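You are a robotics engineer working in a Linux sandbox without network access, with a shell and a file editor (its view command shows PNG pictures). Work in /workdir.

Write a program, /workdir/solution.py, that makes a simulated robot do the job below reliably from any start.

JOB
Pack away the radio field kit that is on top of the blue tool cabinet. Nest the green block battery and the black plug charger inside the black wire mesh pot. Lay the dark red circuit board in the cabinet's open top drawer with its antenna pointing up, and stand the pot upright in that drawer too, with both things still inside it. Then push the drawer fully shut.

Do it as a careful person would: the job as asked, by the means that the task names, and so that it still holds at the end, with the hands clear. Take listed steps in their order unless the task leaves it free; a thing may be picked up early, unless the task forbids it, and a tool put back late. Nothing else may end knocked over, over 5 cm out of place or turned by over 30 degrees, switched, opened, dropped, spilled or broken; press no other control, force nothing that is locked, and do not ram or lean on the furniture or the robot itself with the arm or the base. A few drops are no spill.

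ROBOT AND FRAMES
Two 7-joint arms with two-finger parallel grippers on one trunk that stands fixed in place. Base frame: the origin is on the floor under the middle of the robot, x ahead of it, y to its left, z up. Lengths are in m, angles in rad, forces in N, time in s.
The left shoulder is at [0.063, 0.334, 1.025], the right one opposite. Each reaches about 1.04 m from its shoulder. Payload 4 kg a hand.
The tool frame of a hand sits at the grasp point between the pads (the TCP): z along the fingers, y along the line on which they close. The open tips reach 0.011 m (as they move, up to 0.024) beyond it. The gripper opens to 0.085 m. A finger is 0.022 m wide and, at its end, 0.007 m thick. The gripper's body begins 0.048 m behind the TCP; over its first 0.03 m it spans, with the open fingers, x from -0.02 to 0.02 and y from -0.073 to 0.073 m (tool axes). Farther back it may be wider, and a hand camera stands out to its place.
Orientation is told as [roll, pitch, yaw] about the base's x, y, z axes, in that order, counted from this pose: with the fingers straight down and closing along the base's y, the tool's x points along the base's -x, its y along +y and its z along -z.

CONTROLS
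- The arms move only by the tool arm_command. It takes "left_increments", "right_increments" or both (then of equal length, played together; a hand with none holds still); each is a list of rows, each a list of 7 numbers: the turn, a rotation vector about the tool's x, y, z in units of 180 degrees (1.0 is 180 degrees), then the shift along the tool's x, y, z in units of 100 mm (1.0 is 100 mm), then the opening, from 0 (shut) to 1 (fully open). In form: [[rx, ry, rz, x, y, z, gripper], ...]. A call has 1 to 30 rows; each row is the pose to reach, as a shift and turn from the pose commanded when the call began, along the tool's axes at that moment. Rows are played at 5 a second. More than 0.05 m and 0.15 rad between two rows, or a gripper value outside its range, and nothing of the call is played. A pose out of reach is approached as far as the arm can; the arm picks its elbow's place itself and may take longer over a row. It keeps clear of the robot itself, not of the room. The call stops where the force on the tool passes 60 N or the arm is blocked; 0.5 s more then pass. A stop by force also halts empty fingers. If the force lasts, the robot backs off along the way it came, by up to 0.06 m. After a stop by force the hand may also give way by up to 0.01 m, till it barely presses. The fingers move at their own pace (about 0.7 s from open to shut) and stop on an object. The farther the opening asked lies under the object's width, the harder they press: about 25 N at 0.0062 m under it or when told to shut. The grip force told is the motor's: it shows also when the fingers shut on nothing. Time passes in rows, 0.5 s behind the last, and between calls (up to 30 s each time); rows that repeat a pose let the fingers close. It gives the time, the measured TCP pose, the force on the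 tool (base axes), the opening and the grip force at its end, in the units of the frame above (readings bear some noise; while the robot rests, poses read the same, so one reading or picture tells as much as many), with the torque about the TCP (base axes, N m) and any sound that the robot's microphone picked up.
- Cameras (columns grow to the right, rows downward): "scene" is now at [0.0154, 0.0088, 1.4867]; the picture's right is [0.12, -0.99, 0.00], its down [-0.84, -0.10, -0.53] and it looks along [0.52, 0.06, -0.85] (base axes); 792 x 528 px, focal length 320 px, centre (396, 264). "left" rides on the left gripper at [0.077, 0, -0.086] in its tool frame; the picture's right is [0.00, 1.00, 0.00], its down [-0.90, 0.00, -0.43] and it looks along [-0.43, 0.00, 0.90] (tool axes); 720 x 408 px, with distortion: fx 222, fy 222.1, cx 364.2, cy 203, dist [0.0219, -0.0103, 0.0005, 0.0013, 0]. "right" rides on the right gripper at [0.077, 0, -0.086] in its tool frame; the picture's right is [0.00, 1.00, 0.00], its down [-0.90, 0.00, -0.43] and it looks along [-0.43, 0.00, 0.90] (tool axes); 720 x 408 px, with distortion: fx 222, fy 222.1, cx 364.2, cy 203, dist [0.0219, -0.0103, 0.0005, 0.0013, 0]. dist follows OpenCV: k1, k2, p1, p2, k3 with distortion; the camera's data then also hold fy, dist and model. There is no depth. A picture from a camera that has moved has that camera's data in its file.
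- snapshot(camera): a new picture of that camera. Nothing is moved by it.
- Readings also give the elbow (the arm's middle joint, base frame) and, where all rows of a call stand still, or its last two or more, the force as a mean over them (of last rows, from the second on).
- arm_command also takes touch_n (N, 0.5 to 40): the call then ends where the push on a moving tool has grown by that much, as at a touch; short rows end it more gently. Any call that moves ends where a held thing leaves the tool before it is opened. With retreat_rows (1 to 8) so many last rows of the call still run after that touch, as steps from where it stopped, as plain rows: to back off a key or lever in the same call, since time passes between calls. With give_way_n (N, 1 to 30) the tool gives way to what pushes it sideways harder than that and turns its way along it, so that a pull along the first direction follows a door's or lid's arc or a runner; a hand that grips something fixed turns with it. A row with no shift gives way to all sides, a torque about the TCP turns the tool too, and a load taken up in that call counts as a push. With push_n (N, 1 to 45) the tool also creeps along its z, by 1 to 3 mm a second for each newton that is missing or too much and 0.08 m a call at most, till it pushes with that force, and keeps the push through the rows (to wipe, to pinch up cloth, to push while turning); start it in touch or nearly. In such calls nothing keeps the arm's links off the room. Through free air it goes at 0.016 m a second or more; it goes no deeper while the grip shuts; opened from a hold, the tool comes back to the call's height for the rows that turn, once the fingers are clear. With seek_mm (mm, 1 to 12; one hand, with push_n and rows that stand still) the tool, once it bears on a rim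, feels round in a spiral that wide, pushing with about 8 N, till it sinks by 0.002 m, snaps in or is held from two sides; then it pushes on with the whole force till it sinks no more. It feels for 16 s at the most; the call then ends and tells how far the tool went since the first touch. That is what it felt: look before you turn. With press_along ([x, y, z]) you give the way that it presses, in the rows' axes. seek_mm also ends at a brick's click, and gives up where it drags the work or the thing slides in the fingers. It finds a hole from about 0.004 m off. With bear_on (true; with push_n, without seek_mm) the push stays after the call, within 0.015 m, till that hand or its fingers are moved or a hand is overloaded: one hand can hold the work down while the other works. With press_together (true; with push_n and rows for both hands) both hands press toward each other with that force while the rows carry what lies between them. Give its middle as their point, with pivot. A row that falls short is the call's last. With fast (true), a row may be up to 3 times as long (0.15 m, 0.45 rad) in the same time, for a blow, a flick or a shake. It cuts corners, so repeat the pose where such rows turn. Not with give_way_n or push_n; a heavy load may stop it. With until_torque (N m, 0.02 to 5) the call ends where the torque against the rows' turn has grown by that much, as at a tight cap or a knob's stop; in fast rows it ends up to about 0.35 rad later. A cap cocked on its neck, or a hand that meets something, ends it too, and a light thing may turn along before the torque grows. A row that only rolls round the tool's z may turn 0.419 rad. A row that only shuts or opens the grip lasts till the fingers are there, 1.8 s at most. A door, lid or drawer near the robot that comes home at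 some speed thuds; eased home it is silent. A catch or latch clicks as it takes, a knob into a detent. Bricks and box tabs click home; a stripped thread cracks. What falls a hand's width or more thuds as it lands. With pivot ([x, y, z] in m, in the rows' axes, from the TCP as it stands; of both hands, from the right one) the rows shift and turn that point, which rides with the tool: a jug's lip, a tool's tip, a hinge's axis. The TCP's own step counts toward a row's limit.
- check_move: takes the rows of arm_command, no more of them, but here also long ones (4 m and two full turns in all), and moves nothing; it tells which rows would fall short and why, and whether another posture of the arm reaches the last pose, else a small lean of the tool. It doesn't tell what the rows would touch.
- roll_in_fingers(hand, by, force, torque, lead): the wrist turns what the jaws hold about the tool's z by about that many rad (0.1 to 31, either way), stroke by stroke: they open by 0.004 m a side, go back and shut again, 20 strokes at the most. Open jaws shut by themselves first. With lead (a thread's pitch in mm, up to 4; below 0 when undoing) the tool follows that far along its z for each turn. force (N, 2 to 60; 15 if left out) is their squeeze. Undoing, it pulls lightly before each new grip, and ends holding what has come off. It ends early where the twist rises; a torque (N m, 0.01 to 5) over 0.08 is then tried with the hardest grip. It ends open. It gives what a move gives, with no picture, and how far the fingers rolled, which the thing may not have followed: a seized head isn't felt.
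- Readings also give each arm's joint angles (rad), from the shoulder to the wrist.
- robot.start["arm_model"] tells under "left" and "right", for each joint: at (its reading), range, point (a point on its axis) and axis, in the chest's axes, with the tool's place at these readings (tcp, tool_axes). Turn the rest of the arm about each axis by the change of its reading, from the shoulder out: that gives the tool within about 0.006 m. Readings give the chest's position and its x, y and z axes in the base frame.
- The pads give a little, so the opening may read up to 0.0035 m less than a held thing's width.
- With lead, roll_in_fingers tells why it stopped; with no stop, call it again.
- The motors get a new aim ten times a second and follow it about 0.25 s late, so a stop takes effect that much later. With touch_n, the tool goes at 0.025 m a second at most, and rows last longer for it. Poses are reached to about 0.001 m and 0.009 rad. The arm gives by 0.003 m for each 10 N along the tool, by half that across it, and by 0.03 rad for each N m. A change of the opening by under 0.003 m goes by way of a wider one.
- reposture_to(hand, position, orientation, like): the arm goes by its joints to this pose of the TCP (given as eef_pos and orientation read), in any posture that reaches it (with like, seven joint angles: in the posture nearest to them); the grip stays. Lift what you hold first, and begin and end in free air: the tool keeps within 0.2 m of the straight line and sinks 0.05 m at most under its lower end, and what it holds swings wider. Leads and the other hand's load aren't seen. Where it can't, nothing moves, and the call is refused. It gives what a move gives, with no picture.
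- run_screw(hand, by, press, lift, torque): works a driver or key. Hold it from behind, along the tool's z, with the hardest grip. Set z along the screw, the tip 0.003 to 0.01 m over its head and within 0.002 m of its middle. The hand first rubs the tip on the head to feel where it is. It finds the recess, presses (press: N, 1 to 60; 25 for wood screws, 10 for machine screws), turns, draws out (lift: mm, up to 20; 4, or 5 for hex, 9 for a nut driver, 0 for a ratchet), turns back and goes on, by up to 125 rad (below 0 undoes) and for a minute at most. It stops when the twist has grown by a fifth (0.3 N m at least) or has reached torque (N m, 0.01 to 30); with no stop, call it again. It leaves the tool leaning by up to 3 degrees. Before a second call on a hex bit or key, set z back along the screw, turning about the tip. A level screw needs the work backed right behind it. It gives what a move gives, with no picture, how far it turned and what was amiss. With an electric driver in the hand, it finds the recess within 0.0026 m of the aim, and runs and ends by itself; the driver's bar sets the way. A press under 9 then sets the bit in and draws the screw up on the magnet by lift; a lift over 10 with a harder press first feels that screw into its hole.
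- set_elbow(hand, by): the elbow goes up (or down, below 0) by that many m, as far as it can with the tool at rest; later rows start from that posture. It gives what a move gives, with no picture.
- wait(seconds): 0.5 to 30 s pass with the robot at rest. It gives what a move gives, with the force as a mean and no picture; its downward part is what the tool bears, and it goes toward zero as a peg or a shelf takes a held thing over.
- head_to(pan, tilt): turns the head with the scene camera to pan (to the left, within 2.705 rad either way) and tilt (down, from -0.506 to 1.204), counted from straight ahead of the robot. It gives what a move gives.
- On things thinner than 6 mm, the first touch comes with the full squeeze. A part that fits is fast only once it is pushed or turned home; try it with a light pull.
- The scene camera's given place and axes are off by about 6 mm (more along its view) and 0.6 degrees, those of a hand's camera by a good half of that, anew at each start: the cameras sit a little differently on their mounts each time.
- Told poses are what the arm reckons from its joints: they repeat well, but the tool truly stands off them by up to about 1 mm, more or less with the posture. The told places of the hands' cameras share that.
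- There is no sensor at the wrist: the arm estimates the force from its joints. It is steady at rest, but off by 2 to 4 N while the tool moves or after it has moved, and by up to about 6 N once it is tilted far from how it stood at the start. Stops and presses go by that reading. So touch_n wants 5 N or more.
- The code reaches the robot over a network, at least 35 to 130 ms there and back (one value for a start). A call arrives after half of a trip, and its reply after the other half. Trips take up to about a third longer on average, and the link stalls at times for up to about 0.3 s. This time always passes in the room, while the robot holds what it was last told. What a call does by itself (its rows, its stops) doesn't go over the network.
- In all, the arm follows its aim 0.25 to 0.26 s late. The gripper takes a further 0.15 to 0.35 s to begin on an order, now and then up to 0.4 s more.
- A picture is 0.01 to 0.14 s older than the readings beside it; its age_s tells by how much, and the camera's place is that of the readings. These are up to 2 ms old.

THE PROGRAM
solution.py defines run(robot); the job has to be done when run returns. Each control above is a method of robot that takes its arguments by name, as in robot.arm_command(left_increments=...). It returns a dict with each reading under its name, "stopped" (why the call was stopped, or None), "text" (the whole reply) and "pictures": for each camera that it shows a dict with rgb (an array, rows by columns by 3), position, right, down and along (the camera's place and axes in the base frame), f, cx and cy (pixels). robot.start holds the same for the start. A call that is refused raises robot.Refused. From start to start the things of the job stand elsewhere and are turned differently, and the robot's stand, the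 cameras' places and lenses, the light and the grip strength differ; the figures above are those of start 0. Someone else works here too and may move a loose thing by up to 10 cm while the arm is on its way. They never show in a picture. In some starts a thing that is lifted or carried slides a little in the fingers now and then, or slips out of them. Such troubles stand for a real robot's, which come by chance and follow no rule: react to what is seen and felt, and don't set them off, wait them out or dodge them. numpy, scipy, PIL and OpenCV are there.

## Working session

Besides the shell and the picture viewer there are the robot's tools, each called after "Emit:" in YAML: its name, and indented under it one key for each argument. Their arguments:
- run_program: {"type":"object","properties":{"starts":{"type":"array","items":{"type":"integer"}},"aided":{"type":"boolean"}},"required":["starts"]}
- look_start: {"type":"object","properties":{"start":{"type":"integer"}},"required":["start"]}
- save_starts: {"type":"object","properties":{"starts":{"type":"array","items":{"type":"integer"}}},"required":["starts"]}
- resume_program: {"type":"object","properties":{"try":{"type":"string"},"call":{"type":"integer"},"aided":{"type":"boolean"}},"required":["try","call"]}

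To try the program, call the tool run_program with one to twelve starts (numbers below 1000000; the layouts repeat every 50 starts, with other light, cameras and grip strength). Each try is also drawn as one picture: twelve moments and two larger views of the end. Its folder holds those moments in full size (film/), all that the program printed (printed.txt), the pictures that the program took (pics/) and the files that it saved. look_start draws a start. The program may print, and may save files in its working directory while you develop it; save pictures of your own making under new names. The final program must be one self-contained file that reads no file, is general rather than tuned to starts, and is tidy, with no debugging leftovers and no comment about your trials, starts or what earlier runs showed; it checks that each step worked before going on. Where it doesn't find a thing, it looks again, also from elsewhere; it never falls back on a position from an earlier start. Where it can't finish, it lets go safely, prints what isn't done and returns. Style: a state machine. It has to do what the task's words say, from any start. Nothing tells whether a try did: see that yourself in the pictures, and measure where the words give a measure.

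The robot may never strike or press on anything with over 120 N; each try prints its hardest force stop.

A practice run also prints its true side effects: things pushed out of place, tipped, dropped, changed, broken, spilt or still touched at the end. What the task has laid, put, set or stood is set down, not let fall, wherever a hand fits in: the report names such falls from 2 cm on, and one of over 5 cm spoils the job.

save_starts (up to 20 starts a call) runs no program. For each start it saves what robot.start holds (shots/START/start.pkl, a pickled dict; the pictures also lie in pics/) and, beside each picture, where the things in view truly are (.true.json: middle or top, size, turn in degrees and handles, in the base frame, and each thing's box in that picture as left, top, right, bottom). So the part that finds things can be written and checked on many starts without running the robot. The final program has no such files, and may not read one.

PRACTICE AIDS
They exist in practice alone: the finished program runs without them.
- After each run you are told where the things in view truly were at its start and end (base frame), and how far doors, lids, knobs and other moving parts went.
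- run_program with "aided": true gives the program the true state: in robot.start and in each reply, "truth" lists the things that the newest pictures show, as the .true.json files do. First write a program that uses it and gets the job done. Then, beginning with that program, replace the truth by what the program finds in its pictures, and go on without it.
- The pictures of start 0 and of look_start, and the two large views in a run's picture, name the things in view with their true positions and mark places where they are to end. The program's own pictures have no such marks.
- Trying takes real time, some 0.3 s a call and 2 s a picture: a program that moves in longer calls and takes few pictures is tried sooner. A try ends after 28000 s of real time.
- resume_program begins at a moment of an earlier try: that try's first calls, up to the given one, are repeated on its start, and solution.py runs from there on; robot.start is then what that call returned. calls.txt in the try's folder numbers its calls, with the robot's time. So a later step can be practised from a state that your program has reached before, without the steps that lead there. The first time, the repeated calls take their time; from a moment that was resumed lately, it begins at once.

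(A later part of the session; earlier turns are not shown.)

```bash
cd /workdir && cat src/50_job.py
```

```text
# ---------------------------------------------------------------------------- the job

ORDER = (BATTERY, CHARGER, BOARD, POT)
# The distance and the slant from which each thing shows best.
CLOSE_LOOK = {BATTERY: (0.20, 25 * DEG), CHARGER: (0.20, 10 * DEG), BOARD: (0.24, 0), POT: (0.22, 0)}
NEARBY = 0.22  # a thing no farther than this from a grasp may get in its way if it is moved
SHUT_WITHIN = 0.004
MOST_TROUBLES, MOST_STEPS = 12, 250


class State(Enum):
    BEGIN = auto()
    SURVEY = auto()
    MEASURE = auto()
    TAKE_STOCK = auto()
    CHOOSE = auto()
    DRAG = auto()
    INSPECT = auto()
    REACH = auto()
    LOOK_AGAIN = auto()
    GRASP = auto()
    CARRY = auto()
    AIM = auto()
    NEST = auto()
    SET_DOWN = auto()
    CHECK = auto()
    PUSH = auto()
    CHECK_DRAWER = auto()
    RECOVER = auto()
    GIVE_UP = auto()
    DONE = auto()


class Job:
    """The state machine: the method of each state does one step, checks it and names the next state."""

    def __init__(self, robot):
        self.link = Link(robot)
        self.arms = {side: Arm(self.link, side) for side in SIDES}
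        self.mounts = {camera: np.eye(4) for camera in ("scene", *SIDES)}
        self.room = Room()
        self.overview, self.views = None, []  # the head's picture and those of the latest survey
        self.plan = None
        self.measured = self.holding = self.pushed = False
        self.doubted, self.confirmed = [], set()  # things that seem to have been moved, and that only seemed so
        self.surveys = 0
        self.moves = Counter()  # how often each thing was moved aside

    def run(self):
        state, steps, troubles = State.BEGIN, 0, 0
        while state is not State.DONE:
            steps += 1
            if troubles > MOST_TROUBLES or steps > MOST_STEPS:
                state = State.GIVE_UP
            try:
                state = getattr(self, state.name.lower())()
            except Trouble as trouble:
                print(f"{state.name}: {trouble}")
                troubles += 1
                state = State.RECOVER

    # ------------------------------------------------------------------------ moving and looking

    @property
    def arm(self):
        return self.arms[self.plan.grasp.side]

    def left_to_do(self):
        done = self.room.nested | set(filter(self.room.in_drawer, self.room.stowed))
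        return [name for name in ORDER if name not in done]

    def travel(self, side, pose, opening):
        """Brings an empty hand to the pose, with the other one parked; tells whether it has a clear way there."""
        for other in SIDES:
            if other != side and pose is not PARKED[side]:
                self.park(other)
        arm = self.arms[side]
        balls = np.vstack([hand_balls(arm.opening), hand_balls(opening)])
        legs = route(side, arm.pose, pose, balls, self.room.obstacles(side))
        if legs:
            arm.move(legs[0], LOADED)
            arm.opening = opening
            arm.move(np.concatenate(legs[1:]), FREE)
        return bool(legs)

    def park(self, side):
        arm = self.arms[side]
        if max(difference(arm.pose, PARKED[side])) > 0.05 and not self.travel(side, PARKED[side], arm.opening):
            arm.rise(place(PARKED[side])[2])
            arm.reposture(PARKED[side])

    def picture(self, camera, zoom=1.0):
        view = View(camera, self.link.call("snapshot", camera=camera)["pictures"][camera], self.mounts, zoom)
        if camera in SIDES:
            arm = self.arms[camera]
            view.cover(arm.pose, hand_balls(arm.width)[:FINGER_BALLS])
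            if self.holding:
                view.cover(arm.pose, self.plan.grasp.balls()[HAND_BALLS:] + (0, 0, 0, 0.008))
            if self.measured:
                view.cover_inside(self.room.cabinet)
        return view

    def look(self, target, distance, slant=0, sides=SIDES, roll=None):
        """A picture of the target from above, by the hand that gets the best view of it."""
        choices = []
        for side in sides:
            near = posture(side, self.arms[side].pose)[0][6] if roll is None else roll
            poses = viewpoints(self.room, side, target, distance, slant, near)
            choices += [(cost, side, pose) for cost, pose in poses[:40:8]]
        for _, side, pose in sorted(choices, key=lambda choice: choice[0]):
            if self.travel(side, pose, FULL_OPENING):
                return self.picture(side)
        raise Trouble("there is no way to a place to look from")

    def find_closely(self, name, side, roll=None):
        """Finds the thing around where it should be, if need be from more sides; returns the picture that shows it."""
        expected, (distance, slant) = place(self.room.things[name]), CLOSE_LOOK[name]
        for farther, turned in ((0, roll), (0.06, -1.0), (0.12, 1.0)):
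            view = self.look(expected, distance + farther, slant, SIDES if farther else [side], turned)
            pose, sureness = locate(self.room, [view], name, near=expected)
            if sureness > SURE:
                self.room.things[name] = pose
                return view
        del self.room.things[name]
        raise Trouble(f"the {name} is not where it should be")

    def doubts(self, view):
        """Notes the things at and near the planned grasp that the picture does not show in their places."""
        self.doubted = [name for name, pose in self.room.things.items()
                        if name not in self.confirmed and difference(pose, self.plan.grasp.pose)[0] < NEARBY
                        and has_left(view, name, pose)]
        return self.doubted

    def look_into_pot(self, side):
        view = self.find_closely(POT, side)
        return pot_contents(view, self.room.things[POT])

    def check_hold(self):
        if self.arm.width < 0.002:
            raise Trouble(f"the {self.plan.grasp.name} is no longer in the fingers")

    def let_go(self, spread, way):
        """Opens the fingers by that much and draws the hand off along the way."""
        arm = self.arm
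        arm.grip(arm.width + spread)
        self.holding = False
        if arm.width < arm.opening - 0.0005:  # the fingers' backs bear on something, and might take it along
            arm.grip(arm.opening - 0.003)
        arm.move([shift(way) @ arm.pose], SLOW)

    # ------------------------------------------------------------------------ finding things

    def begin(self):
        """Parks the hands and finds the cabinet with the head's camera."""
        for side, arm in self.arms.items():
            arm.reposture(PARKED[side])
        for pan, tilt in ((0.0, 0.85), (0.4, 0.7), (-0.4, 0.7)):
            self.link.call("head_to", pan=pan, tilt=tilt)
            self.overview = self.picture("scene")
            self.room.cabinet = find_cabinet([self.overview], shift(0.9 * X), 0.4, 0.008)
            if self.room.cabinet is not None:
                return State.SURVEY
        raise Trouble("the cabinet is not to be seen")

    def survey(self):
        """Looks over the cabinet with the hands' cameras; later times from elsewhere, and into the drawer too."""
        again = self.surveys > 0
        aside = again * carry(turn(Z, 2.4 * self.surveys), 0.04 * X[None])[0]
        stops = [(-0.30, 1.1)] * again + [(-0.16, 2.2), (-0.04, 0.0)]
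        self.views = []
        self.surveys += 1
        for side, y in (("right", -0.15), ("left", 0.15)):
            for x, roll in stops:
                target = carry(self.room.cabinet, np.array([[x, y, TOP]]))[0] + aside
                self.views.append(self.look(target, 0.36, sides=[side], roll=roll))
        return State.TAKE_STOCK if self.measured else State.MEASURE

    def measure(self):
        """Measures the cabinet, its drawer and the cloth on it, and how the cameras sit."""
        room = self.room
        cabinet = find_cabinet(self.views, room.cabinet, 0.06, 0.005)
        cabinet, misfit = (None, np.inf) if cabinet is None else calibrate([self.overview, *self.views], cabinet)
        drawer_out = find_drawer(self.views, cabinet) if misfit < 0.6 else None
        if drawer_out is None:
            raise Trouble("the cabinet and its drawer do not show clearly")
        room.cabinet, room.drawer_out, room.cloth = cabinet, drawer_out, find_cloth(self.views, cabinet)
        for view in self.views:
            view.cover_inside(cabinet)
        self.measured = True
        return State.TAKE_STOCK

    def take_stock(self):
        """Finds the things in the survey's pictures, the large ones first."""
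        room = self.room
        room.things = {}
        for name in (BOARD, POT):
            pose, sureness = locate(room, self.views, name)
            if sureness <= 0:
                raise Trouble(f"the {name} is not to be seen")
            room.things[name] = pose
        room.beakers = find_beakers(room, self.views)
        unseen = set()
        for name in (BATTERY, CHARGER):
            pose, sureness = locate(room, self.views, name)
            if pose is not None:
                room.things[name] = pose
            if sureness < SURE:
                unseen.add(name)

        # A thing counts as nested if two of three agree: it was put in, it shows in there, it shows nowhere else.
        disputed = room.nested ^ unseen
        room.nested &= unseen
        if disputed:
            room.nested |= disputed & self.look_into_pot(self.views[-1].camera)
        room.things = {name: pose for name, pose in room.things.items() if name not in room.nested}
        for name in self.left_to_do():
            if name not in room.things:
                raise Trouble(f"the {name} is not to be seen")
        return State.CHOOSE

    # ------------------------------------------------------------------------ taking a thing

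    def choose(self):
        """Plans the next step of the job."""
        if not self.left_to_do():
            return State.PUSH
        name = self.left_to_do()[0]
        self.plan = next_plan(self.room, name, lambda thing: self.moves[thing] < 2)
        if self.plan:
            return State.INSPECT
        if name in (BOARD, POT) and self.room.in_drawer(name):  # it came to rest there, out of reach
            self.room.stowed.add(name)
            return State.CHOOSE
        if name in (BOARD, POT) or self.moves[name] >= 4:
            raise Trouble(f"the {name} cannot be reached")
        return State.DRAG

    def drag(self):
        """Drags a small thing that the fingers cannot get round into the open, pressing lightly on its top."""
        name = self.left_to_do()[0]
        self.moves[name] += 1
        for side, touch, way in drags(self.room, name)[:40:4]:
            if self.travel(side, touch @ shift(-APPROACH * Z), 0):
                arm = self.arms[side]
                if arm.feel(touch @ shift(0.008 * Z)) < 0.016:
                    arm.move(shift(np.outer([0, 1], way) - 0.002 * Z) @ arm.pose, SLOW)
                arm.move([arm.pose @ shift(-APPROACH * Z)], SLOW)
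                self.find_closely(name, side)
                return State.CHOOSE
        raise Trouble(f"the {name} is hemmed in")

    def inspect(self):
        """Looks closely at the thing that is to be taken, and fits the plan to where it is."""
        planned = self.plan.grasp
        name, side, expected = planned.name, planned.side, self.room.things[planned.name]
        view = self.find_closely(name, side, posture(side, planned.pose)[0][6])
        if difference(expected, self.room.things[name])[0] > 0.02:
            print(f"The {name} has been moved.")
            return State.CHOOSE
        if self.doubts(view):
            return State.LOOK_AGAIN
        for grasp in grasps(self.room, name, [side], like=planned.pose)[:12:4]:
            plan = difference(grasp.pose, planned.pose)[1] < 25 * DEG and delivery(self.room, grasp, self.plan.goal)
            if plan:
                self.plan = plan
                return State.REACH
        return State.CHOOSE

    def reach(self):
        """Brings the fingers before the thing, and looks whether all is still as it was."""
        grasp = self.plan.grasp
        if not self.travel(grasp.side, grasp.ready, grasp.opening):
            self.room.failed_grasps.append(grasp.pose)
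            return State.CHOOSE
        return State.LOOK_AGAIN if self.doubts(self.picture(grasp.side, zoom=0.75)) else State.GRASP

    def look_again(self):
        """Finds anew the things that seem to have been moved."""
        for name in self.doubted:
            expected = self.room.things[name]
            self.find_closely(name, self.plan.grasp.side)
            if difference(expected, self.room.things[name])[0] > 0.005:
                print(f"The {name} has been moved.")
            else:
                self.confirmed.add(name)
        return State.CHOOSE

    def grasp(self):
        """Goes in and shuts the fingers on the thing."""
        grasp, arm = self.plan.grasp, self.arm
        self.confirmed.clear()
        if arm.feel(grasp.pose) < 0.004:
            arm.grip(0)
            self.holding = 0.6 * grasp.width < arm.width < grasp.width + 0.008
            if self.holding:
                del self.room.things[grasp.name]
                self.room.stowed.discard(grasp.name)
                return State.CARRY
            arm.grip(grasp.opening)
        self.room.failed_grasps += [grasp.pose, grasp.pose @ turn(Z, np.pi)]
        arm.move([grasp.ready], SLOW)
        raise Trouble(f"the fingers did not get the {grasp.name}")

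    # ------------------------------------------------------------------------ putting it in its place

    def carry(self):
        """Lifts the held thing and brings it over its goal."""
        lift, *onward = self.plan.legs
        self.arm.move(lift, LIFTING)
        self.arm.move(np.concatenate(onward), LOADED)
        self.check_hold()
        return State.AIM if self.plan.goal is nestings else State.SET_DOWN

    def aim(self):
        """Looks whether the pot still stands under the held thing, and follows it if it does not."""
        room, arm, plan = self.room, self.arm, self.plan
        views = [self.picture(arm.side, zoom=0.75)]
        if not has_left(views[0], POT, room.things[POT]):
            return State.NEST
        arm.move([shift(0.07 * Z) @ plan.above], LOADED)
        views.append(self.picture(arm.side))
        pose, sureness = locate(room, views, POT, near=place(room.things[POT]))
        if sureness < SURE / 2:
            raise Trouble("the pot is not where it should be")
        if difference(pose, room.things[POT])[0] < 0.004:
            arm.move([plan.above], LOADED)
            return State.NEST
        print("The pot has been moved.")
        room.things[POT] = pose
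        self.plan = delivery(room, plan.grasp, nestings, start=arm.pose) or plan
        if self.plan is plan:
            raise Trouble("there is no way into the pot")
        return State.CARRY

    def nest(self):
        """Lowers the held thing into the pot as far as it goes, and releases it there."""
        plan, arm, name = self.plan, self.arm, self.plan.grasp.name
        rim = place(self.room.things[POT])[2] + POT_HEIGHT / 2
        highest = max(rim - 0.005, place(plan.down @ plan.grasp.hold)[2] + 0.005)
        for aside in np.outer([0, 0.007, -0.007], unit(np.cross(plan.down[:3, 1], Z))):
            arm.move([shift(aside) @ plan.above], SLOW)
            arm.feel(shift(aside) @ plan.down)
            self.check_hold()
            if place(arm.pose @ plan.grasp.hold)[2] < highest:
                self.let_go(LET_GO, (place(plan.above) - place(arm.pose))[2] * Z)
                self.room.nested.add(name)
                return State.CHECK
            arm.move([shift(aside) @ plan.above], SLOW)
        raise Trouble(f"the {name} does not go into the pot")

    def set_down(self):
        """Lowers the held thing until it stands, and releases it."""
        plan, arm, name = self.plan, self.arm, self.plan.grasp.name
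        arm.move([shift(0.035 * Z) @ plan.down], LOADED)
        arm.feel(shift(-0.015 * Z) @ plan.down)
        self.check_hold()
        if place(arm.pose)[2] - place(plan.down)[2] > 0.03:
            arm.move([plan.above], SLOW)
            raise Trouble(f"the {name} met something on its way down")
        self.room.things[name] = plan.down @ plan.grasp.hold
        if plan.goal is top_places:
            self.moves[name] += 1
        else:
            self.room.stowed.add(name)
        self.let_go(2 * LET_GO, APPROACH * Z)
        return State.CHECK

    def check(self):
        """Looks whether the thing is where it was put."""
        name, side, goal = self.plan.grasp.name, self.plan.grasp.side, self.plan.goal
        if goal is nestings or name == POT:
            contents = self.look_into_pot(side)
            on_top = CHARGER if CHARGER in self.room.nested else BATTERY
            if on_top in self.room.nested - contents:
                raise Trouble(f"the {on_top} does not show in the pot")
        else:
            self.find_closely(name, side)
        print(f"The {name} is", "in the pot." if goal is nestings
              else "in the drawer." if self.room.in_drawer(name) else "on a handier spot.")
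        return State.CHOOSE

    # ------------------------------------------------------------------------ shutting the drawer

    def push(self):
        """Eases the drawer home with the fingertips."""
        self.pushed = True
        way = self.room.cabinet[:3, 0]
        for side, before, home in pushes(self.room)[:60:6]:
            if self.travel(side, before, 0):
                arm = self.arms[side]
                arm.feel(shift(0.012 * way) @ home, force=20)
                self.room.slide_drawer(max((place(home) - place(arm.pose)) @ way, 0))
                arm.move([shift(-PUSH_START * way) @ arm.pose], SLOW)
                return State.CHECK_DRAWER
        raise Trouble("no hand gets to the drawer's handle")

    def check_drawer(self):
        """Looks from above whether the drawer is shut."""
        room = self.room
        front = carry(room.cabinet, np.array([[-TOP_HALF[0] - room.drawer_out - 0.04, 0, TOP]]))[0]
        for roll in (None, -1.0, 1.0):
            drawer_out = find_drawer([self.look(front, 0.28, roll=roll)], room.cabinet)
            if drawer_out is not None:
                room.slide_drawer(max(drawer_out, 0))
                break
        if drawer_out is None or drawer_out > SHUT_WITHIN:
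            raise Trouble("the drawer is not seen to be shut")
        for side in SIDES:
            self.park(side)
        print("The drawer is shut, and the job is done.")
        return State.DONE

    # ------------------------------------------------------------------------ trouble

    def recover(self):
        """Puts down what is still held, or frees the hands and takes stock anew."""
        if self.holding:
            self.arm.grip(0)
            if self.arm.width > 0.002:
                plan = delivery(self.room, self.plan.grasp, top_places, start=self.arm.pose)
                if plan and self.plan.goal is not top_places:
                    self.plan = plan
                    return State.CARRY
                self.put_down()
            self.holding = False
        for arm in self.arms.values():
            arm.rise(TOP + POT_HEIGHT + 0.04)
        return State.BEGIN if self.room.cabinet is None else State.PUSH if self.pushed else State.SURVEY

    def put_down(self):
        """Sets the held thing on what is under it, or back where it was taken if that is only the room's floor."""
        arm, grasp = self.arm, self.plan.grasp
        if not self.room.level_under(carry(arm.pose @ grasp.hold, outline(grasp.name))).all():
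            arm.rise(TOP + POT_HEIGHT + 0.12)
            arm.move([shift((place(arm.pose) - place(grasp.pose))[2] * Z) @ grasp.pose], LOADED)
        arm.feel(shift((DRAWER_FLOOR - place(arm.pose)[2]) * Z) @ arm.pose)
        self.let_go(2 * LET_GO, APPROACH * Z)

    def give_up(self):
        """Lets go safely, draws the hands back and tells what is not done."""
        with suppress(Trouble):
            if self.holding:
                self.put_down()
            for side in SIDES if self.room.cabinet is not None else ():
                self.park(side)
        steps = [f"the {name} is not in the {'drawer' if name in (BOARD, POT) else 'pot'}" for name in self.left_to_do()]
        print("Not done:", "; ".join(steps + ["the drawer is not shut."]))
        return State.DONE


def run(robot):
    Job(robot).run()
```

```bash
cd /workdir && cat src/30_vision.py
```

```text
# ---------------------------------------------------------------------------- pictures

GREEN, LIME, RED, TINT, LIGHT, GLINT, BLUE, EDGE, EDGE_ACROSS = range(9)  # the maps made of each picture
FINGER_BALLS = 35  # so many of the hand's balls, the first ones, can show in its camera
NEAR = 0.16  # no farther from the camera than this is what the hand holds
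CUBE = Box((-1, -1, -1), (1, 1, 1)).points()


def blurred(image, sigma):
    return cv2.GaussianBlur(image, (0, 0), sigma)


def feature_maps(rgb):
    """Colours, lightness, small glints and the edges' directions (as doubled angles), each up to about 1."""
    image = rgb.astype(np.float32)
    greyish = np.ptp(image, axis=-1) < 0.3 * image.max(-1)
    image *= 100 / np.maximum(np.median(image[greyish], axis=0), 20) if greyish.any() else 1
    red, green, blue = np.moveaxis(blurred(image, 0.7), -1, 0)
    scale = np.maximum(np.maximum(red, green), blue) + 20
    colours = [(green - np.maximum(red, blue) - np.maximum(red - blue, 0)) / 0.25, np.minimum(green - red, red - blue) / 0.2,
               (red - green) / 0.25, (np.ptp([red, green, blue], axis=0) - 0.12 * scale) / 0.2] / scale
    light = np.log(image.mean(-1) + 15)
    smooth = blurred(light, 0.7)
    glint = cv2.morphologyEx(smooth, cv2.MORPH_TOPHAT, cv2.getStructuringElement(cv2.MORPH_ELLIPSE, (11, 11)))
    down, right = np.gradient(smooth)
    edge = blurred(np.dstack([right ** 2 - down ** 2, 2 * right * down]), 0.8)
    edge /= (length(edge)[..., None] + 0.03 ** 2) ** 0.75 * 0.15 ** 0.5
    maps = np.tanh(np.maximum([*colours, (smooth - blurred(light, 15)) / 0.7, glint / 0.7], 0))
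    return np.concatenate([maps, [(blue - red) / 200], np.moveaxis(edge, -1, 0)]).astype(np.float32)


class View:
    """A picture without its lens's distortion, and where it was taken from."""

    def __init__(self, camera, picture, mounts, zoom=1.0):
        """mounts holds how each camera truly sits, against its told pose; a zoom below 1 suits near things."""
        self.camera, self.mounts = camera, mounts
        self.told = shift(picture["position"])
        self.told[:3, :3] = np.transpose([picture["right"], picture["down"], picture["along"]])
        focal, centre = np.float32([picture["f"], picture.get("fy", picture["f"])]), np.float32([picture["cx"], picture["cy"]])
        lens = np.vstack([np.c_[np.diag(focal), centre], Z])
        rgb = cv2.undistort(picture["rgb"], lens, np.array(picture.get("dist", np.zeros(5))))
        self.focal, self.centre = focal * zoom, (centre + 0.5) * zoom - 0.5
        self.maps = feature_maps(cv2.resize(rgb, None, fx=zoom, fy=zoom, interpolation=cv2.INTER_AREA))
        self.free = np.zeros(self.maps.shape[1:], np.float32)  # how far one can see at each pixel
        self.free[8:-8, 8:-8] = 10

    @property
    def pose(self):
        return self.told @ self.mounts[self.camera]

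    def limit(self, depths):
        self.free = np.minimum(self.free, cv2.erode(np.float32(depths), np.ones((7, 7))))

    def cover(self, pose, balls):
        """Notes that these balls, riding on the pose, hide what is behind them."""
        pixels, depths = self.project(balls[:, None, :3] + CUBE * np.minimum(balls[:, None, 3:], 0.016), pose)
        for corners, depth in zip(pixels, depths.mean(-1)):
            behind = np.full_like(self.free, 10)
            cv2.fillConvexPoly(behind, cv2.convexHull(corners.round().astype(np.int32)), float(depth))
            self.limit(behind)

    def cover_inside(self, cabinet):
        """Notes that the cabinet's top hides what is under it."""
        pixels = np.stack(np.indices(self.free.shape)[::-1], -1).reshape(-1, 2)
        upper, lower = self.on_level(pixels, LIP_TOP), self.on_level(pixels, DRAWER_TOP)
        under = (np.abs(carry(inverse(cabinet), np.array([upper, lower]))[..., :2]) < TOP_HALF + GAP).all(-1).any(0)
        self.limit(np.where(under, self.project(lower)[1] + 0.012, 10).reshape(self.free.shape))

    def project(self, points, poses=np.eye(4)):
        """The pixels and depths of points that ride on the pose(s)."""
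        seen = carry(inverse(self.pose) @ poses, points)
        depth = np.maximum(seen[..., 2], 1e-3)
        return seen[..., :2] / depth[..., None] * self.focal + self.centre, depth

    def on_level(self, pixels, height):
        """Where the pixels' rays meet that height."""
        rays = np.c_[(pixels - self.centre) / self.focal, np.ones(len(pixels))] @ self.pose[:3, :3].T
        return place(self.pose) + rays * ((height - place(self.pose)[2]) / np.minimum(rays[:, 2], -1e-3))[:, None]

    def shows(self, columns, rows, depth):
        return depth < cv2.remap(self.free, np.float32(columns), np.float32(rows), cv2.INTER_NEAREST)

    def sample(self, index, columns, rows):
        """The values of the map(s) at the pixels, which are given in two tables."""
        _, height, width = self.maps.shape
        rows = np.clip(rows, 0, height - 1) + np.float32(index * height)
        return cv2.remap(self.maps.reshape(-1, width), np.float32(columns), np.float32(rows), cv2.INTER_LINEAR)


# ---------------------------------------------------------------------------- patterns
# A pattern tells how a thing looks, as probes: points on it where a map should be high or low.

PROBE = np.dtype([("point", "f4", 3), ("map", "i4"), ("weight", "f4"), ("along", "f4", 3), ("facing", "f4", (2, 3)),
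                  ("slack", "f4")])


def probes(points, index, weight, along=0, facing=0, slack=0):
    """Probes that share the weight; along is the direction of an edge.

    A probe counts where both its facings point to the camera's side, or away by a cosine of slack at most.
    """
    found = np.zeros(len(points), PROBE)
    found["point"], found["map"], found["weight"] = points, index, weight / len(points)
    found["along"], found["facing"], found["slack"] = along, facing, slack
    return found


def dots(xs, ys, height, index, weight, facing=0):
    return probes(np.stack(grid(xs, ys, [height]), -1), index, weight, 0, facing)


def borders(box, only=None):
    """Yields, for each border of the box's faces, points on it, its direction, length and the two faces' normals."""
    directions = np.vstack([np.eye(3), -np.eye(3)])
    for face, side in product(directions if only is None else [only], directions):
        along = np.cross(face, side)
        if along.any():
            size = 2 * np.abs(along) @ box.half
            steps = np.linspace(-0.4, 0.4, int(size / 0.012) + 2)[:, None] * size
            yield box.middle + (face + side) * box.half + steps * along, along, size, face, side


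def edges(box, weight, only=None):
    """The box's visible edges, with that weight for each m."""
    return np.concatenate([probes(points, EDGE, weight * size, along, face)
                           for points, along, size, face, _ in borders(box, only)])


def contour(box, index, weight):
    """The map is high just within the box's outline, and low just outside it."""
    return np.concatenate([probes(points + sign * 0.0015 * (face + side), index, -sign * weight * size, 0, [face, -side])
                           for points, _, size, face, side in borders(box) for sign in (-1, 1)])


def mark(low, high, height, index, weight):
    """The map is high just within a level rectangle, and low just outside it."""
    return np.concatenate([probes(points + sign * 0.002 * side, index, -sign * weight * size, 0, Z)
                           for points, _, size, _, side in borders(Box((*low, height), (*high, height)), Z)
                           for sign in (-1, 1)])


def circle(radius, height, weight, index=EDGE):
    return probes(ring(radius, height, 32), index, weight, np.cross(ring(1, 0, 32), Z))


def flanks(radius, low, high, weight):
    """The two upright lines of a cylinder's outline."""
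    ends = ring(1, 0, 24)
    return np.concatenate([probes(np.linspace(low, high, 4)[:, None] * Z + radius * unit(first + second), EDGE, weight / 2, Z, facing)
                           for first, second in zip(ends, np.roll(ends, 1, 0)) for facing in ([first, -second], [-first, second])])


def prongs(across, index, weight):
    """Lines beside or on the charger's prongs, which its casing hides from behind."""
    out, y = grid(np.linspace(0.003, 0.017, 4), across)
    return probes(np.c_[0.012 + out, y, 0 * y], index, weight, X, X, out / np.hypot(out, 0.014))


CASING = Box((-0.0303, -0.0173, -0.0113), (0.0113, 0.0173, 0.0113))  # within its rounded edges
CELLS = Box((-0.013, -0.009, -0.024), (0.013, 0.009, 0.0215))
PRONGS = (-0.0095, 0.0095)
PATTERNS = {name: np.concatenate(parts) for name, parts in {
    BATTERY: [contour(CELLS, GREEN, 8), edges(CELLS, 1.5), probes(CUBE * (0.010, 0.006, 0.018), GREEN, 0.6),
              dots((-0.0065, 0.0065), [0], 0.0235, GLINT, 0.15, Z), dots((-0.0065, 0.0065), [0], 0.0235, GREEN, -0.15, Z)],
    CHARGER: [edges(CASING, 5), prongs(PRONGS, GLINT, 1.0), prongs(PRONGS, EDGE, 0.3), prongs(PRONGS, TINT, -0.5),
              prongs((-0.016, 0, 0.016), GLINT, -0.6), dots([0.036], PRONGS, 0, GLINT, -0.2, Z),
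              dots((-0.024, -0.017, 0.004), (-0.011, 0.011), 0.012, GLINT, -1.0, Z),
              dots((-0.024, -0.01, 0.004), (-0.011, 0, 0.011), 0, TINT, -1.5)],
    BOARD: [mark((0.044, -0.039), (0.057, -0.016), 0.013, LIME, 6), mark((-0.005, -0.006), (0.020, 0.019), 0.003, LIGHT, 6),
            mark((-0.002, -0.034), (0.011, -0.023), 0.013, LIGHT, 4), mark((-0.030, 0.039), (-0.006, 0.060), 0.004, LIGHT, 3),
            contour(SHAPES[BOARD][1], LIGHT, 4), contour(SHAPES[BOARD][0], RED, 1.5),
            dots(np.linspace(-0.02, 0.02, 5), (-0.011, 0.024, 0.031), 0, RED, 0.5, Z),
            edges(SHAPES[BOARD][0], 1.0, Z), edges(SHAPES[BOARD][1], 1.5), edges(SHAPES[BOARD][3], 1.5, Z)],
    POT: [circle(0.039, 0.0475, 1.2), circle(0.0395, -0.042, 0.8), circle(0.0395, 0.049, 1.0, GLINT),
          circle(0.035, 0.049, -0.5, GLINT), circle(0.044, 0.049, -0.5, GLINT)],
    BEAKER: [circle(0.035, BEAKER_HEIGHT / 2, 1.0), circle(0.031, -0.045, 1.0), flanks(0.034, -0.035, 0.035, 0.5),
             circle(0.015, -0.045, 1.0, LIGHT), circle(0.041, -0.045, -1.0, LIGHT), circle(0.024, -0.045, -1.0, TINT)],
}.items()}


def match(view, pattern, poses):
    """For each pose, how well the pattern fits the picture, and how well it could at best."""
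    if len(poses) > 600:
        return np.hstack([match(view, pattern, part) for part in np.array_split(poses, len(poses) // 300)])
    seen = (inverse(view.pose) @ poses).astype(np.float32)
    x, y, depth = (seen[:, row, :3] @ pattern["point"].T + seen[:, row, 3:] for row in range(3))
    depth = np.maximum(depth, 1e-3)
    x, y = x / depth, y / depth
    columns, rows = x * view.focal[0] + view.centre[0], y * view.focal[1] + view.centre[1]
    weight = pattern["weight"] * view.shows(columns, rows, depth)
    eye = -np.einsum("nij,ni->nj", seen[:, :3, :3], place(seen))
    for facing in np.moveaxis(pattern["facing"], 1, 0):
        weight *= eye @ facing.T + length(eye)[:, None] * pattern["slack"] >= (pattern["point"] * facing).sum(-1)
    value = view.sample(pattern["map"], columns, rows)
    right, down, away = (seen[:, row, :3] @ pattern["along"].T for row in range(3))
    right, down = right - x * away, down - y * away
    size = right ** 2 + down ** 2 + 1e-9
    along = ((down ** 2 - right ** 2) * value - 2 * right * down * view.sample(EDGE_ACROSS, columns, rows)) / size
    edge = pattern["map"] == EDGE
    weight *= np.where(edge, np.sqrt(np.minimum(size, 1)), 1)
    return np.array([(weight * np.where(edge, along, value)).sum(-1), np.maximum(weight, 0).sum(-1)])


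def scorer(views, pattern):
    return lambda poses: sum(match(view, pattern, poses)[0] for view in views)


def slid(poses, steps):
    """The poses, moved along x and y and turned about their own upright."""
    return shift(place(poses) + steps * (1, 1, 0)) @ turn(Z, steps[..., 2]) @ axes_of(poses)


def climb(score, poses, reach, moved=slid):
    """The poses, each moved by about reach at most to where the score peaks, and their scores; best first."""
    steps = np.stack(grid(*[(0, -1, 1)] * 3), -1) * reach / 4
    for size in 0.75 ** np.arange(11):
        trials = moved(poses[:, None], steps * size)
        scores = score(trials.reshape(-1, 4, 4)).reshape(len(poses), -1)
        poses, scores = trials[np.arange(len(poses)), scores.argmax(1)], scores.max(1)
    return poses[np.argsort(-scores)], -np.sort(-scores)


def peaks(score, poses, count, apart=0.006):
    """The best of the poses, leaving out those that hardly differ from a better one."""
    poses, found = poses[np.argsort(-score(poses))[:3000]], []
    while len(poses) and len(found) < count:
        found.append(poses[0])
        poses = poses[(length(place(poses) - place(poses[0])) > apart) | (length(poses[:, :3, 0] - poses[0, :3, 0]) > 0.4)]
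    return np.array(found)


# ---------------------------------------------------------------------------- the cabinet in the pictures

LIP = Box((*-TOP_HALF, TOP), (*TOP_HALF, LIP_TOP))
LIP_PATTERN = np.concatenate([probes(points[::3] - inward * side, BLUE, weight * size)
                              for points, _, size, _, side in borders(LIP, Z)
                              for inward, weight in ((0.004, 1), (0.035, -0.7))])
ALONG_HANDLE = np.linspace(-0.27, 0.27, 15)
HANDLE_PATTERN = np.concatenate([
    dots(np.array(xs) - TOP_HALF[0], ALONG_HANDLE, 0.817, index, weight) for xs, index, weight in (
        ((-0.030, -0.017, -0.004), LIGHT, 1.0), ((-0.036, -0.040), LIGHT, -0.5), ((0.002, 0.006), LIGHT, -0.5),
        ((-0.028, -0.017, -0.007, -0.002), TINT, -2.0), ((0.002, 0.007), TINT, 1.0))])


def lip_edges(view, cabinet):
    """The edges of the lip's top behind which this view sees no more blue; they face into the lip."""
    eye, found = place(inverse(cabinet) @ view.pose), []
    for points, along, _, _, side in borders(LIP, Z):
        beyond = (eye - points[0]) @ side
        if beyond > 0:
            found.append(probes(points - (TOP_HALF[0] - MAT_HALF[0]) * side, BLUE, 1, along, side))
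        else:
            found.append(probes(points, BLUE, 1, along, -side))
    return np.concatenate(found)


def seen_edges(view, cabinet, reach):
    """The lip's edge points that the view shows, the pixels at which it does and their directions across the edge."""
    lip = lip_edges(view, cabinet)
    pixels, depth = view.project(lip["point"], cabinet)
    across = unit((view.project(lip["point"] + 0.001 * lip["along"], cabinet)[0] - pixels)[:, ::-1] * (1, -1))
    inward = view.project(lip["point"] + 0.001 * lip["facing"][:, 0], cabinet)[0] - pixels
    across *= np.sign((across * inward).sum(-1, keepdims=True))
    steps = np.arange(-reach - 1, reach + 1.1, 0.2)
    profile = view.sample(BLUE, *(pixels.T[..., None] + steps * across.T[..., None]))
    rise = profile[:, 10:] - profile[:, :-10]
    best = rise.argmax(1)
    good = view.shows(*pixels.T[:, None], depth + 0.02)[0] & (rise.max(1) > 0.05) & (best > 0) & (best < rise.shape[1] - 1)
    return lip["point"][good], (pixels + steps[best + 5, None] * across)[good], across[good]


def calibrate(views, cabinet):
    """Fits the cabinet's pose and the cameras' mounts to the lip's edges; returns the pose and the misfit in pixels."""
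    mounts = views[0].mounts
    usual = np.array([0.003] * 3 + [0.35 * DEG] * 3)  # by how much a camera is off its told pose

    def apply(values):
        for camera, error in zip(mounts, values[3:].reshape(-1, 6) * usual):
            mounts[camera] = shift(error[:3]) @ turn(error[3:])
        return slid(cabinet, 0.01 * values[:3])

    def misfit(values, sightings):
        pose = apply(values)
        return np.concatenate([((view.project(points, pose)[0] - pixels) * across).sum(-1)
                               for view, (points, pixels, across) in zip(views, sightings)] + [0.7 * values[3:]])

    values = np.zeros(3 + 6 * len(mounts))
    for reach in (7, 4, 3):
        sightings = [seen_edges(view, apply(values), reach) for view in views]
        fit = least_squares(misfit, values, args=[sightings], loss="soft_l1", f_scale=0.5)
        values = fit.x
    return apply(values), np.median(np.abs(fit.fun))


def find_cabinet(views, near, reach, step):
    """The cabinet's pose, sought that far around a place, or None."""
    x, y = grid(*[np.arange(-reach, reach, step)] * 2)
    score = scorer(views, LIP_PATTERN)
    poses, scores = climb(score, peaks(score, shift(np.c_[x, y, 0 * x]) @ near, 8, 0.02), np.array([2 * step, 2 * step, 0.05]))
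    return poses[0] if scores[0] > 0.1 * len(views) else None


def find_drawer(views, cabinet):
    """How far the top drawer is out, or None."""
    outs = np.arange(-0.01, 0.38, 0.0005)
    score, best = sum(match(view, HANDLE_PATTERN, cabinet @ shift(-outs[:, None] * X)) for view in views)
    return outs[score.argmax()] if score.max() > 0.15 * max(best[score.argmax()], 1) else None


def find_cloth(views, cabinet):
    """The patch of the mat that the blue cloth covers, or None."""
    x, y = np.meshgrid(*[np.arange(-half + 0.02, half - 0.02, 0.003) for half in MAT_HALF])
    votes = 0
    for view in views:
        pixels, depth = view.project(np.stack([x, y, 0 * x + TOP + CLOTH_THICKNESS], -1), cabinet)
        pixels = np.moveaxis(pixels, -1, 0)
        votes += view.shows(*pixels, depth) * np.where(view.sample(BLUE, *pixels) > 0.2, 1, -1)
    count, labels, stats, _ = cv2.connectedComponentsWithStats(np.uint8(votes > 0))
    if count == 1 or stats[1:, cv2.CC_STAT_AREA].max() < 500:
        return None
    covered = labels == 1 + stats[1:, cv2.CC_STAT_AREA].argmax()
    middle, (long, wide), angle = cv2.minAreaRect(np.float32(np.c_[x[covered], y[covered]]))
    patch = Box((-long / 2, -wide / 2, 0), (long / 2, wide / 2, TOP + CLOTH_THICKNESS - 0.0015 - GAP))
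    return Body([patch], cabinet @ shift([*middle, 0]) @ turn(Z, angle * DEG))


# ---------------------------------------------------------------------------- the things in the pictures

# The map in which a thing stands out, and its points that do.
ANCHORS = {BATTERY: (GREEN, [(0, 0, -0.012), (0, 0, 0), (0, 0, 0.012)]),
           CHARGER: (GLINT, [(0.022, y, 0) for y in PRONGS]), BOARD: (LIME, [(0.0505, -0.0275, 0.013)])}
# The ways it can lie.
RESTS = {BATTERY: [np.eye(4), turn(X, 90 * DEG), turn(Y, 90 * DEG)],
         CHARGER: [np.eye(4), turn(X, 90 * DEG), turn(Y, -90 * DEG)], BOARD: [np.eye(4)]}
# The share of a perfect fit that something else may reach by chance.
CHANCE = {BATTERY: 0.28, CHARGER: 0.33, BOARD: 0.25, POT: 0.32, BEAKER: 0.24}
SURE = 0.08     # a fit that is better than chance by this share is beyond doubt
IN_PLACE = 0.4  # the least fit of a thing that has not been moved


def spots(view, index):
    """The pixels at which the map has a peak, the highest first."""
    smooth = blurred(view.maps[index], 1.0 if index == GLINT else 3.0)
    rows, columns = np.nonzero((smooth == cv2.dilate(smooth, np.ones((7, 7)))) & (smooth > 0.12) & (view.free > NEAR))
    return np.c_[columns, rows][np.argsort(-smooth[rows, columns])]


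def guesses(views, name, level, possible):
    """Poses on that level at which the thing may be; possible is a test for its place."""
    if name in (POT, BEAKER):
        x, y = grid(np.arange(0.2, 1.4, 0.005), np.arange(-0.6, 0.6, 0.005))
        places = np.c_[x, y, 0 * x + level + (POT_HEIGHT if name == POT else BEAKER_HEIGHT) / 2]
        return shift(places[possible(places)])
    index, anchors = ANCHORS[name]
    found = []
    for view in views:
        pixels = spots(view, index)
        for rest, anchor in product(RESTS[name], np.array(anchors, float)):
            turned = resting(name, turn(Z, np.arange(0, 360, 10) * DEG) @ rest, level)
            offsets = carry(turned, anchor[None])[:, 0]
            poses = shift(view.on_level(pixels, offsets[0, 2])[:, None] - offsets) @ turned
            within = possible(place(poses))
            found.append(poses[within & (np.cumsum(within.any(1)) <= 70)[:, None]])
    return np.concatenate(found)


def evidence(views, name):
    """A score for poses of the thing: above 0 where the pictures speak for it, below where against."""
    return lambda poses: sum((1, -CHANCE[name]) @ match(view, PATTERNS[name], poses) for view in views)


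def refine(views, name, poses, reach):
    return climb(evidence(views, name), poses, np.array([reach, reach, 0 if name in (POT, BEAKER) else 40 * reach]))


def locate(room, views, name, near=None):
    """The thing's pose on the mat or in the drawer, or None, and how sure that is; near narrows the search."""
    others = [Body(SOLIDS[other], pose) for other, pose in room.things.items() if other != name]
    others += [Body(SOLIDS[BEAKER], pose) for pose in room.beakers]
    solids = others + [Body(furniture(room.drawer_out), room.cabinet)]
    found = [(None, 0.0)]
    for level in [TOP] if name == BEAKER else [TOP, DRAWER_FLOOR]:
        def possible(places):
            feet = places * (1, 1, 0) + (level + 0.008) * Z
            good = room.level_under(places) == level
            if near is not None:
                good &= length((places - near)[..., :2]) < 0.14
            return np.all([good] + [body.distance(feet) > 0.008 for body in others], axis=0)

        poses = guesses(views, name, level, possible)
        if len(poses):
            poses, scores = refine(views, name, peaks(evidence(views, name), poses, 30), 0.01)
            free = possible(place(poses)) & (clearance(solids, poses, specks(name)) > -0.005)
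            found += zip(poses[free], scores[free])
    pose, score = max(found, key=lambda entry: entry[1])
    if pose is None:
        return None, 0.0
    if room.on_cloth(place(pose)):
        pose = refine(views, name, shift([CLOTH_THICKNESS * Z]) @ pose, 0.004)[0][0]
    return pose, (score - 0.15) / (1 + sum(match(view, PATTERNS[name], pose[None])[1, 0] for view in views))


def find_beakers(room, views):
    """The poses of the beakers."""
    room = replace(room, beakers=[])
    while (pose := locate(room, views, BEAKER)[0]) is not None:
        room.beakers.append(pose)
    return room.beakers


def has_left(view, name, pose):
    """Whether the picture shows that the thing is no longer within a few mm of the pose."""
    score, best = match(view, PATTERNS[name], refine([view], name, pose[None], 0.004)[0])[:, 0]
    return best > 0.3 and score < IN_PLACE * best


def pot_contents(view, pot):
    """What a look into the pot shows: the battery by its green, the charger by edges across the rest of the floor."""
    floor = view.free > NEAR
    for radius, height in ((POT_INNER - 0.006, POT_FLOOR - POT_HEIGHT / 2), (POT_INNER - 0.003, POT_HEIGHT / 2)):
        corners = view.project(ring(radius, height, 24), pot)[0].round().astype(np.int32)
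        floor &= cv2.fillConvexPoly(np.zeros(floor.shape, np.uint8), corners, 1) > 0
    green = view.maps[GREEN] > 0.35
    rest = floor & (cv2.distanceTransform(np.uint8(~green), cv2.DIST_L2, 3) > 9)
    crossed = rest & (np.hypot(*view.maps[EDGE:]) > 0.45)
    shown = {BATTERY: (green & floor).sum() > 0.04 * floor.sum(), CHARGER: crossed.sum() > 0.15 * rest.sum()}
    return {name for name in shown if shown[name]}
```

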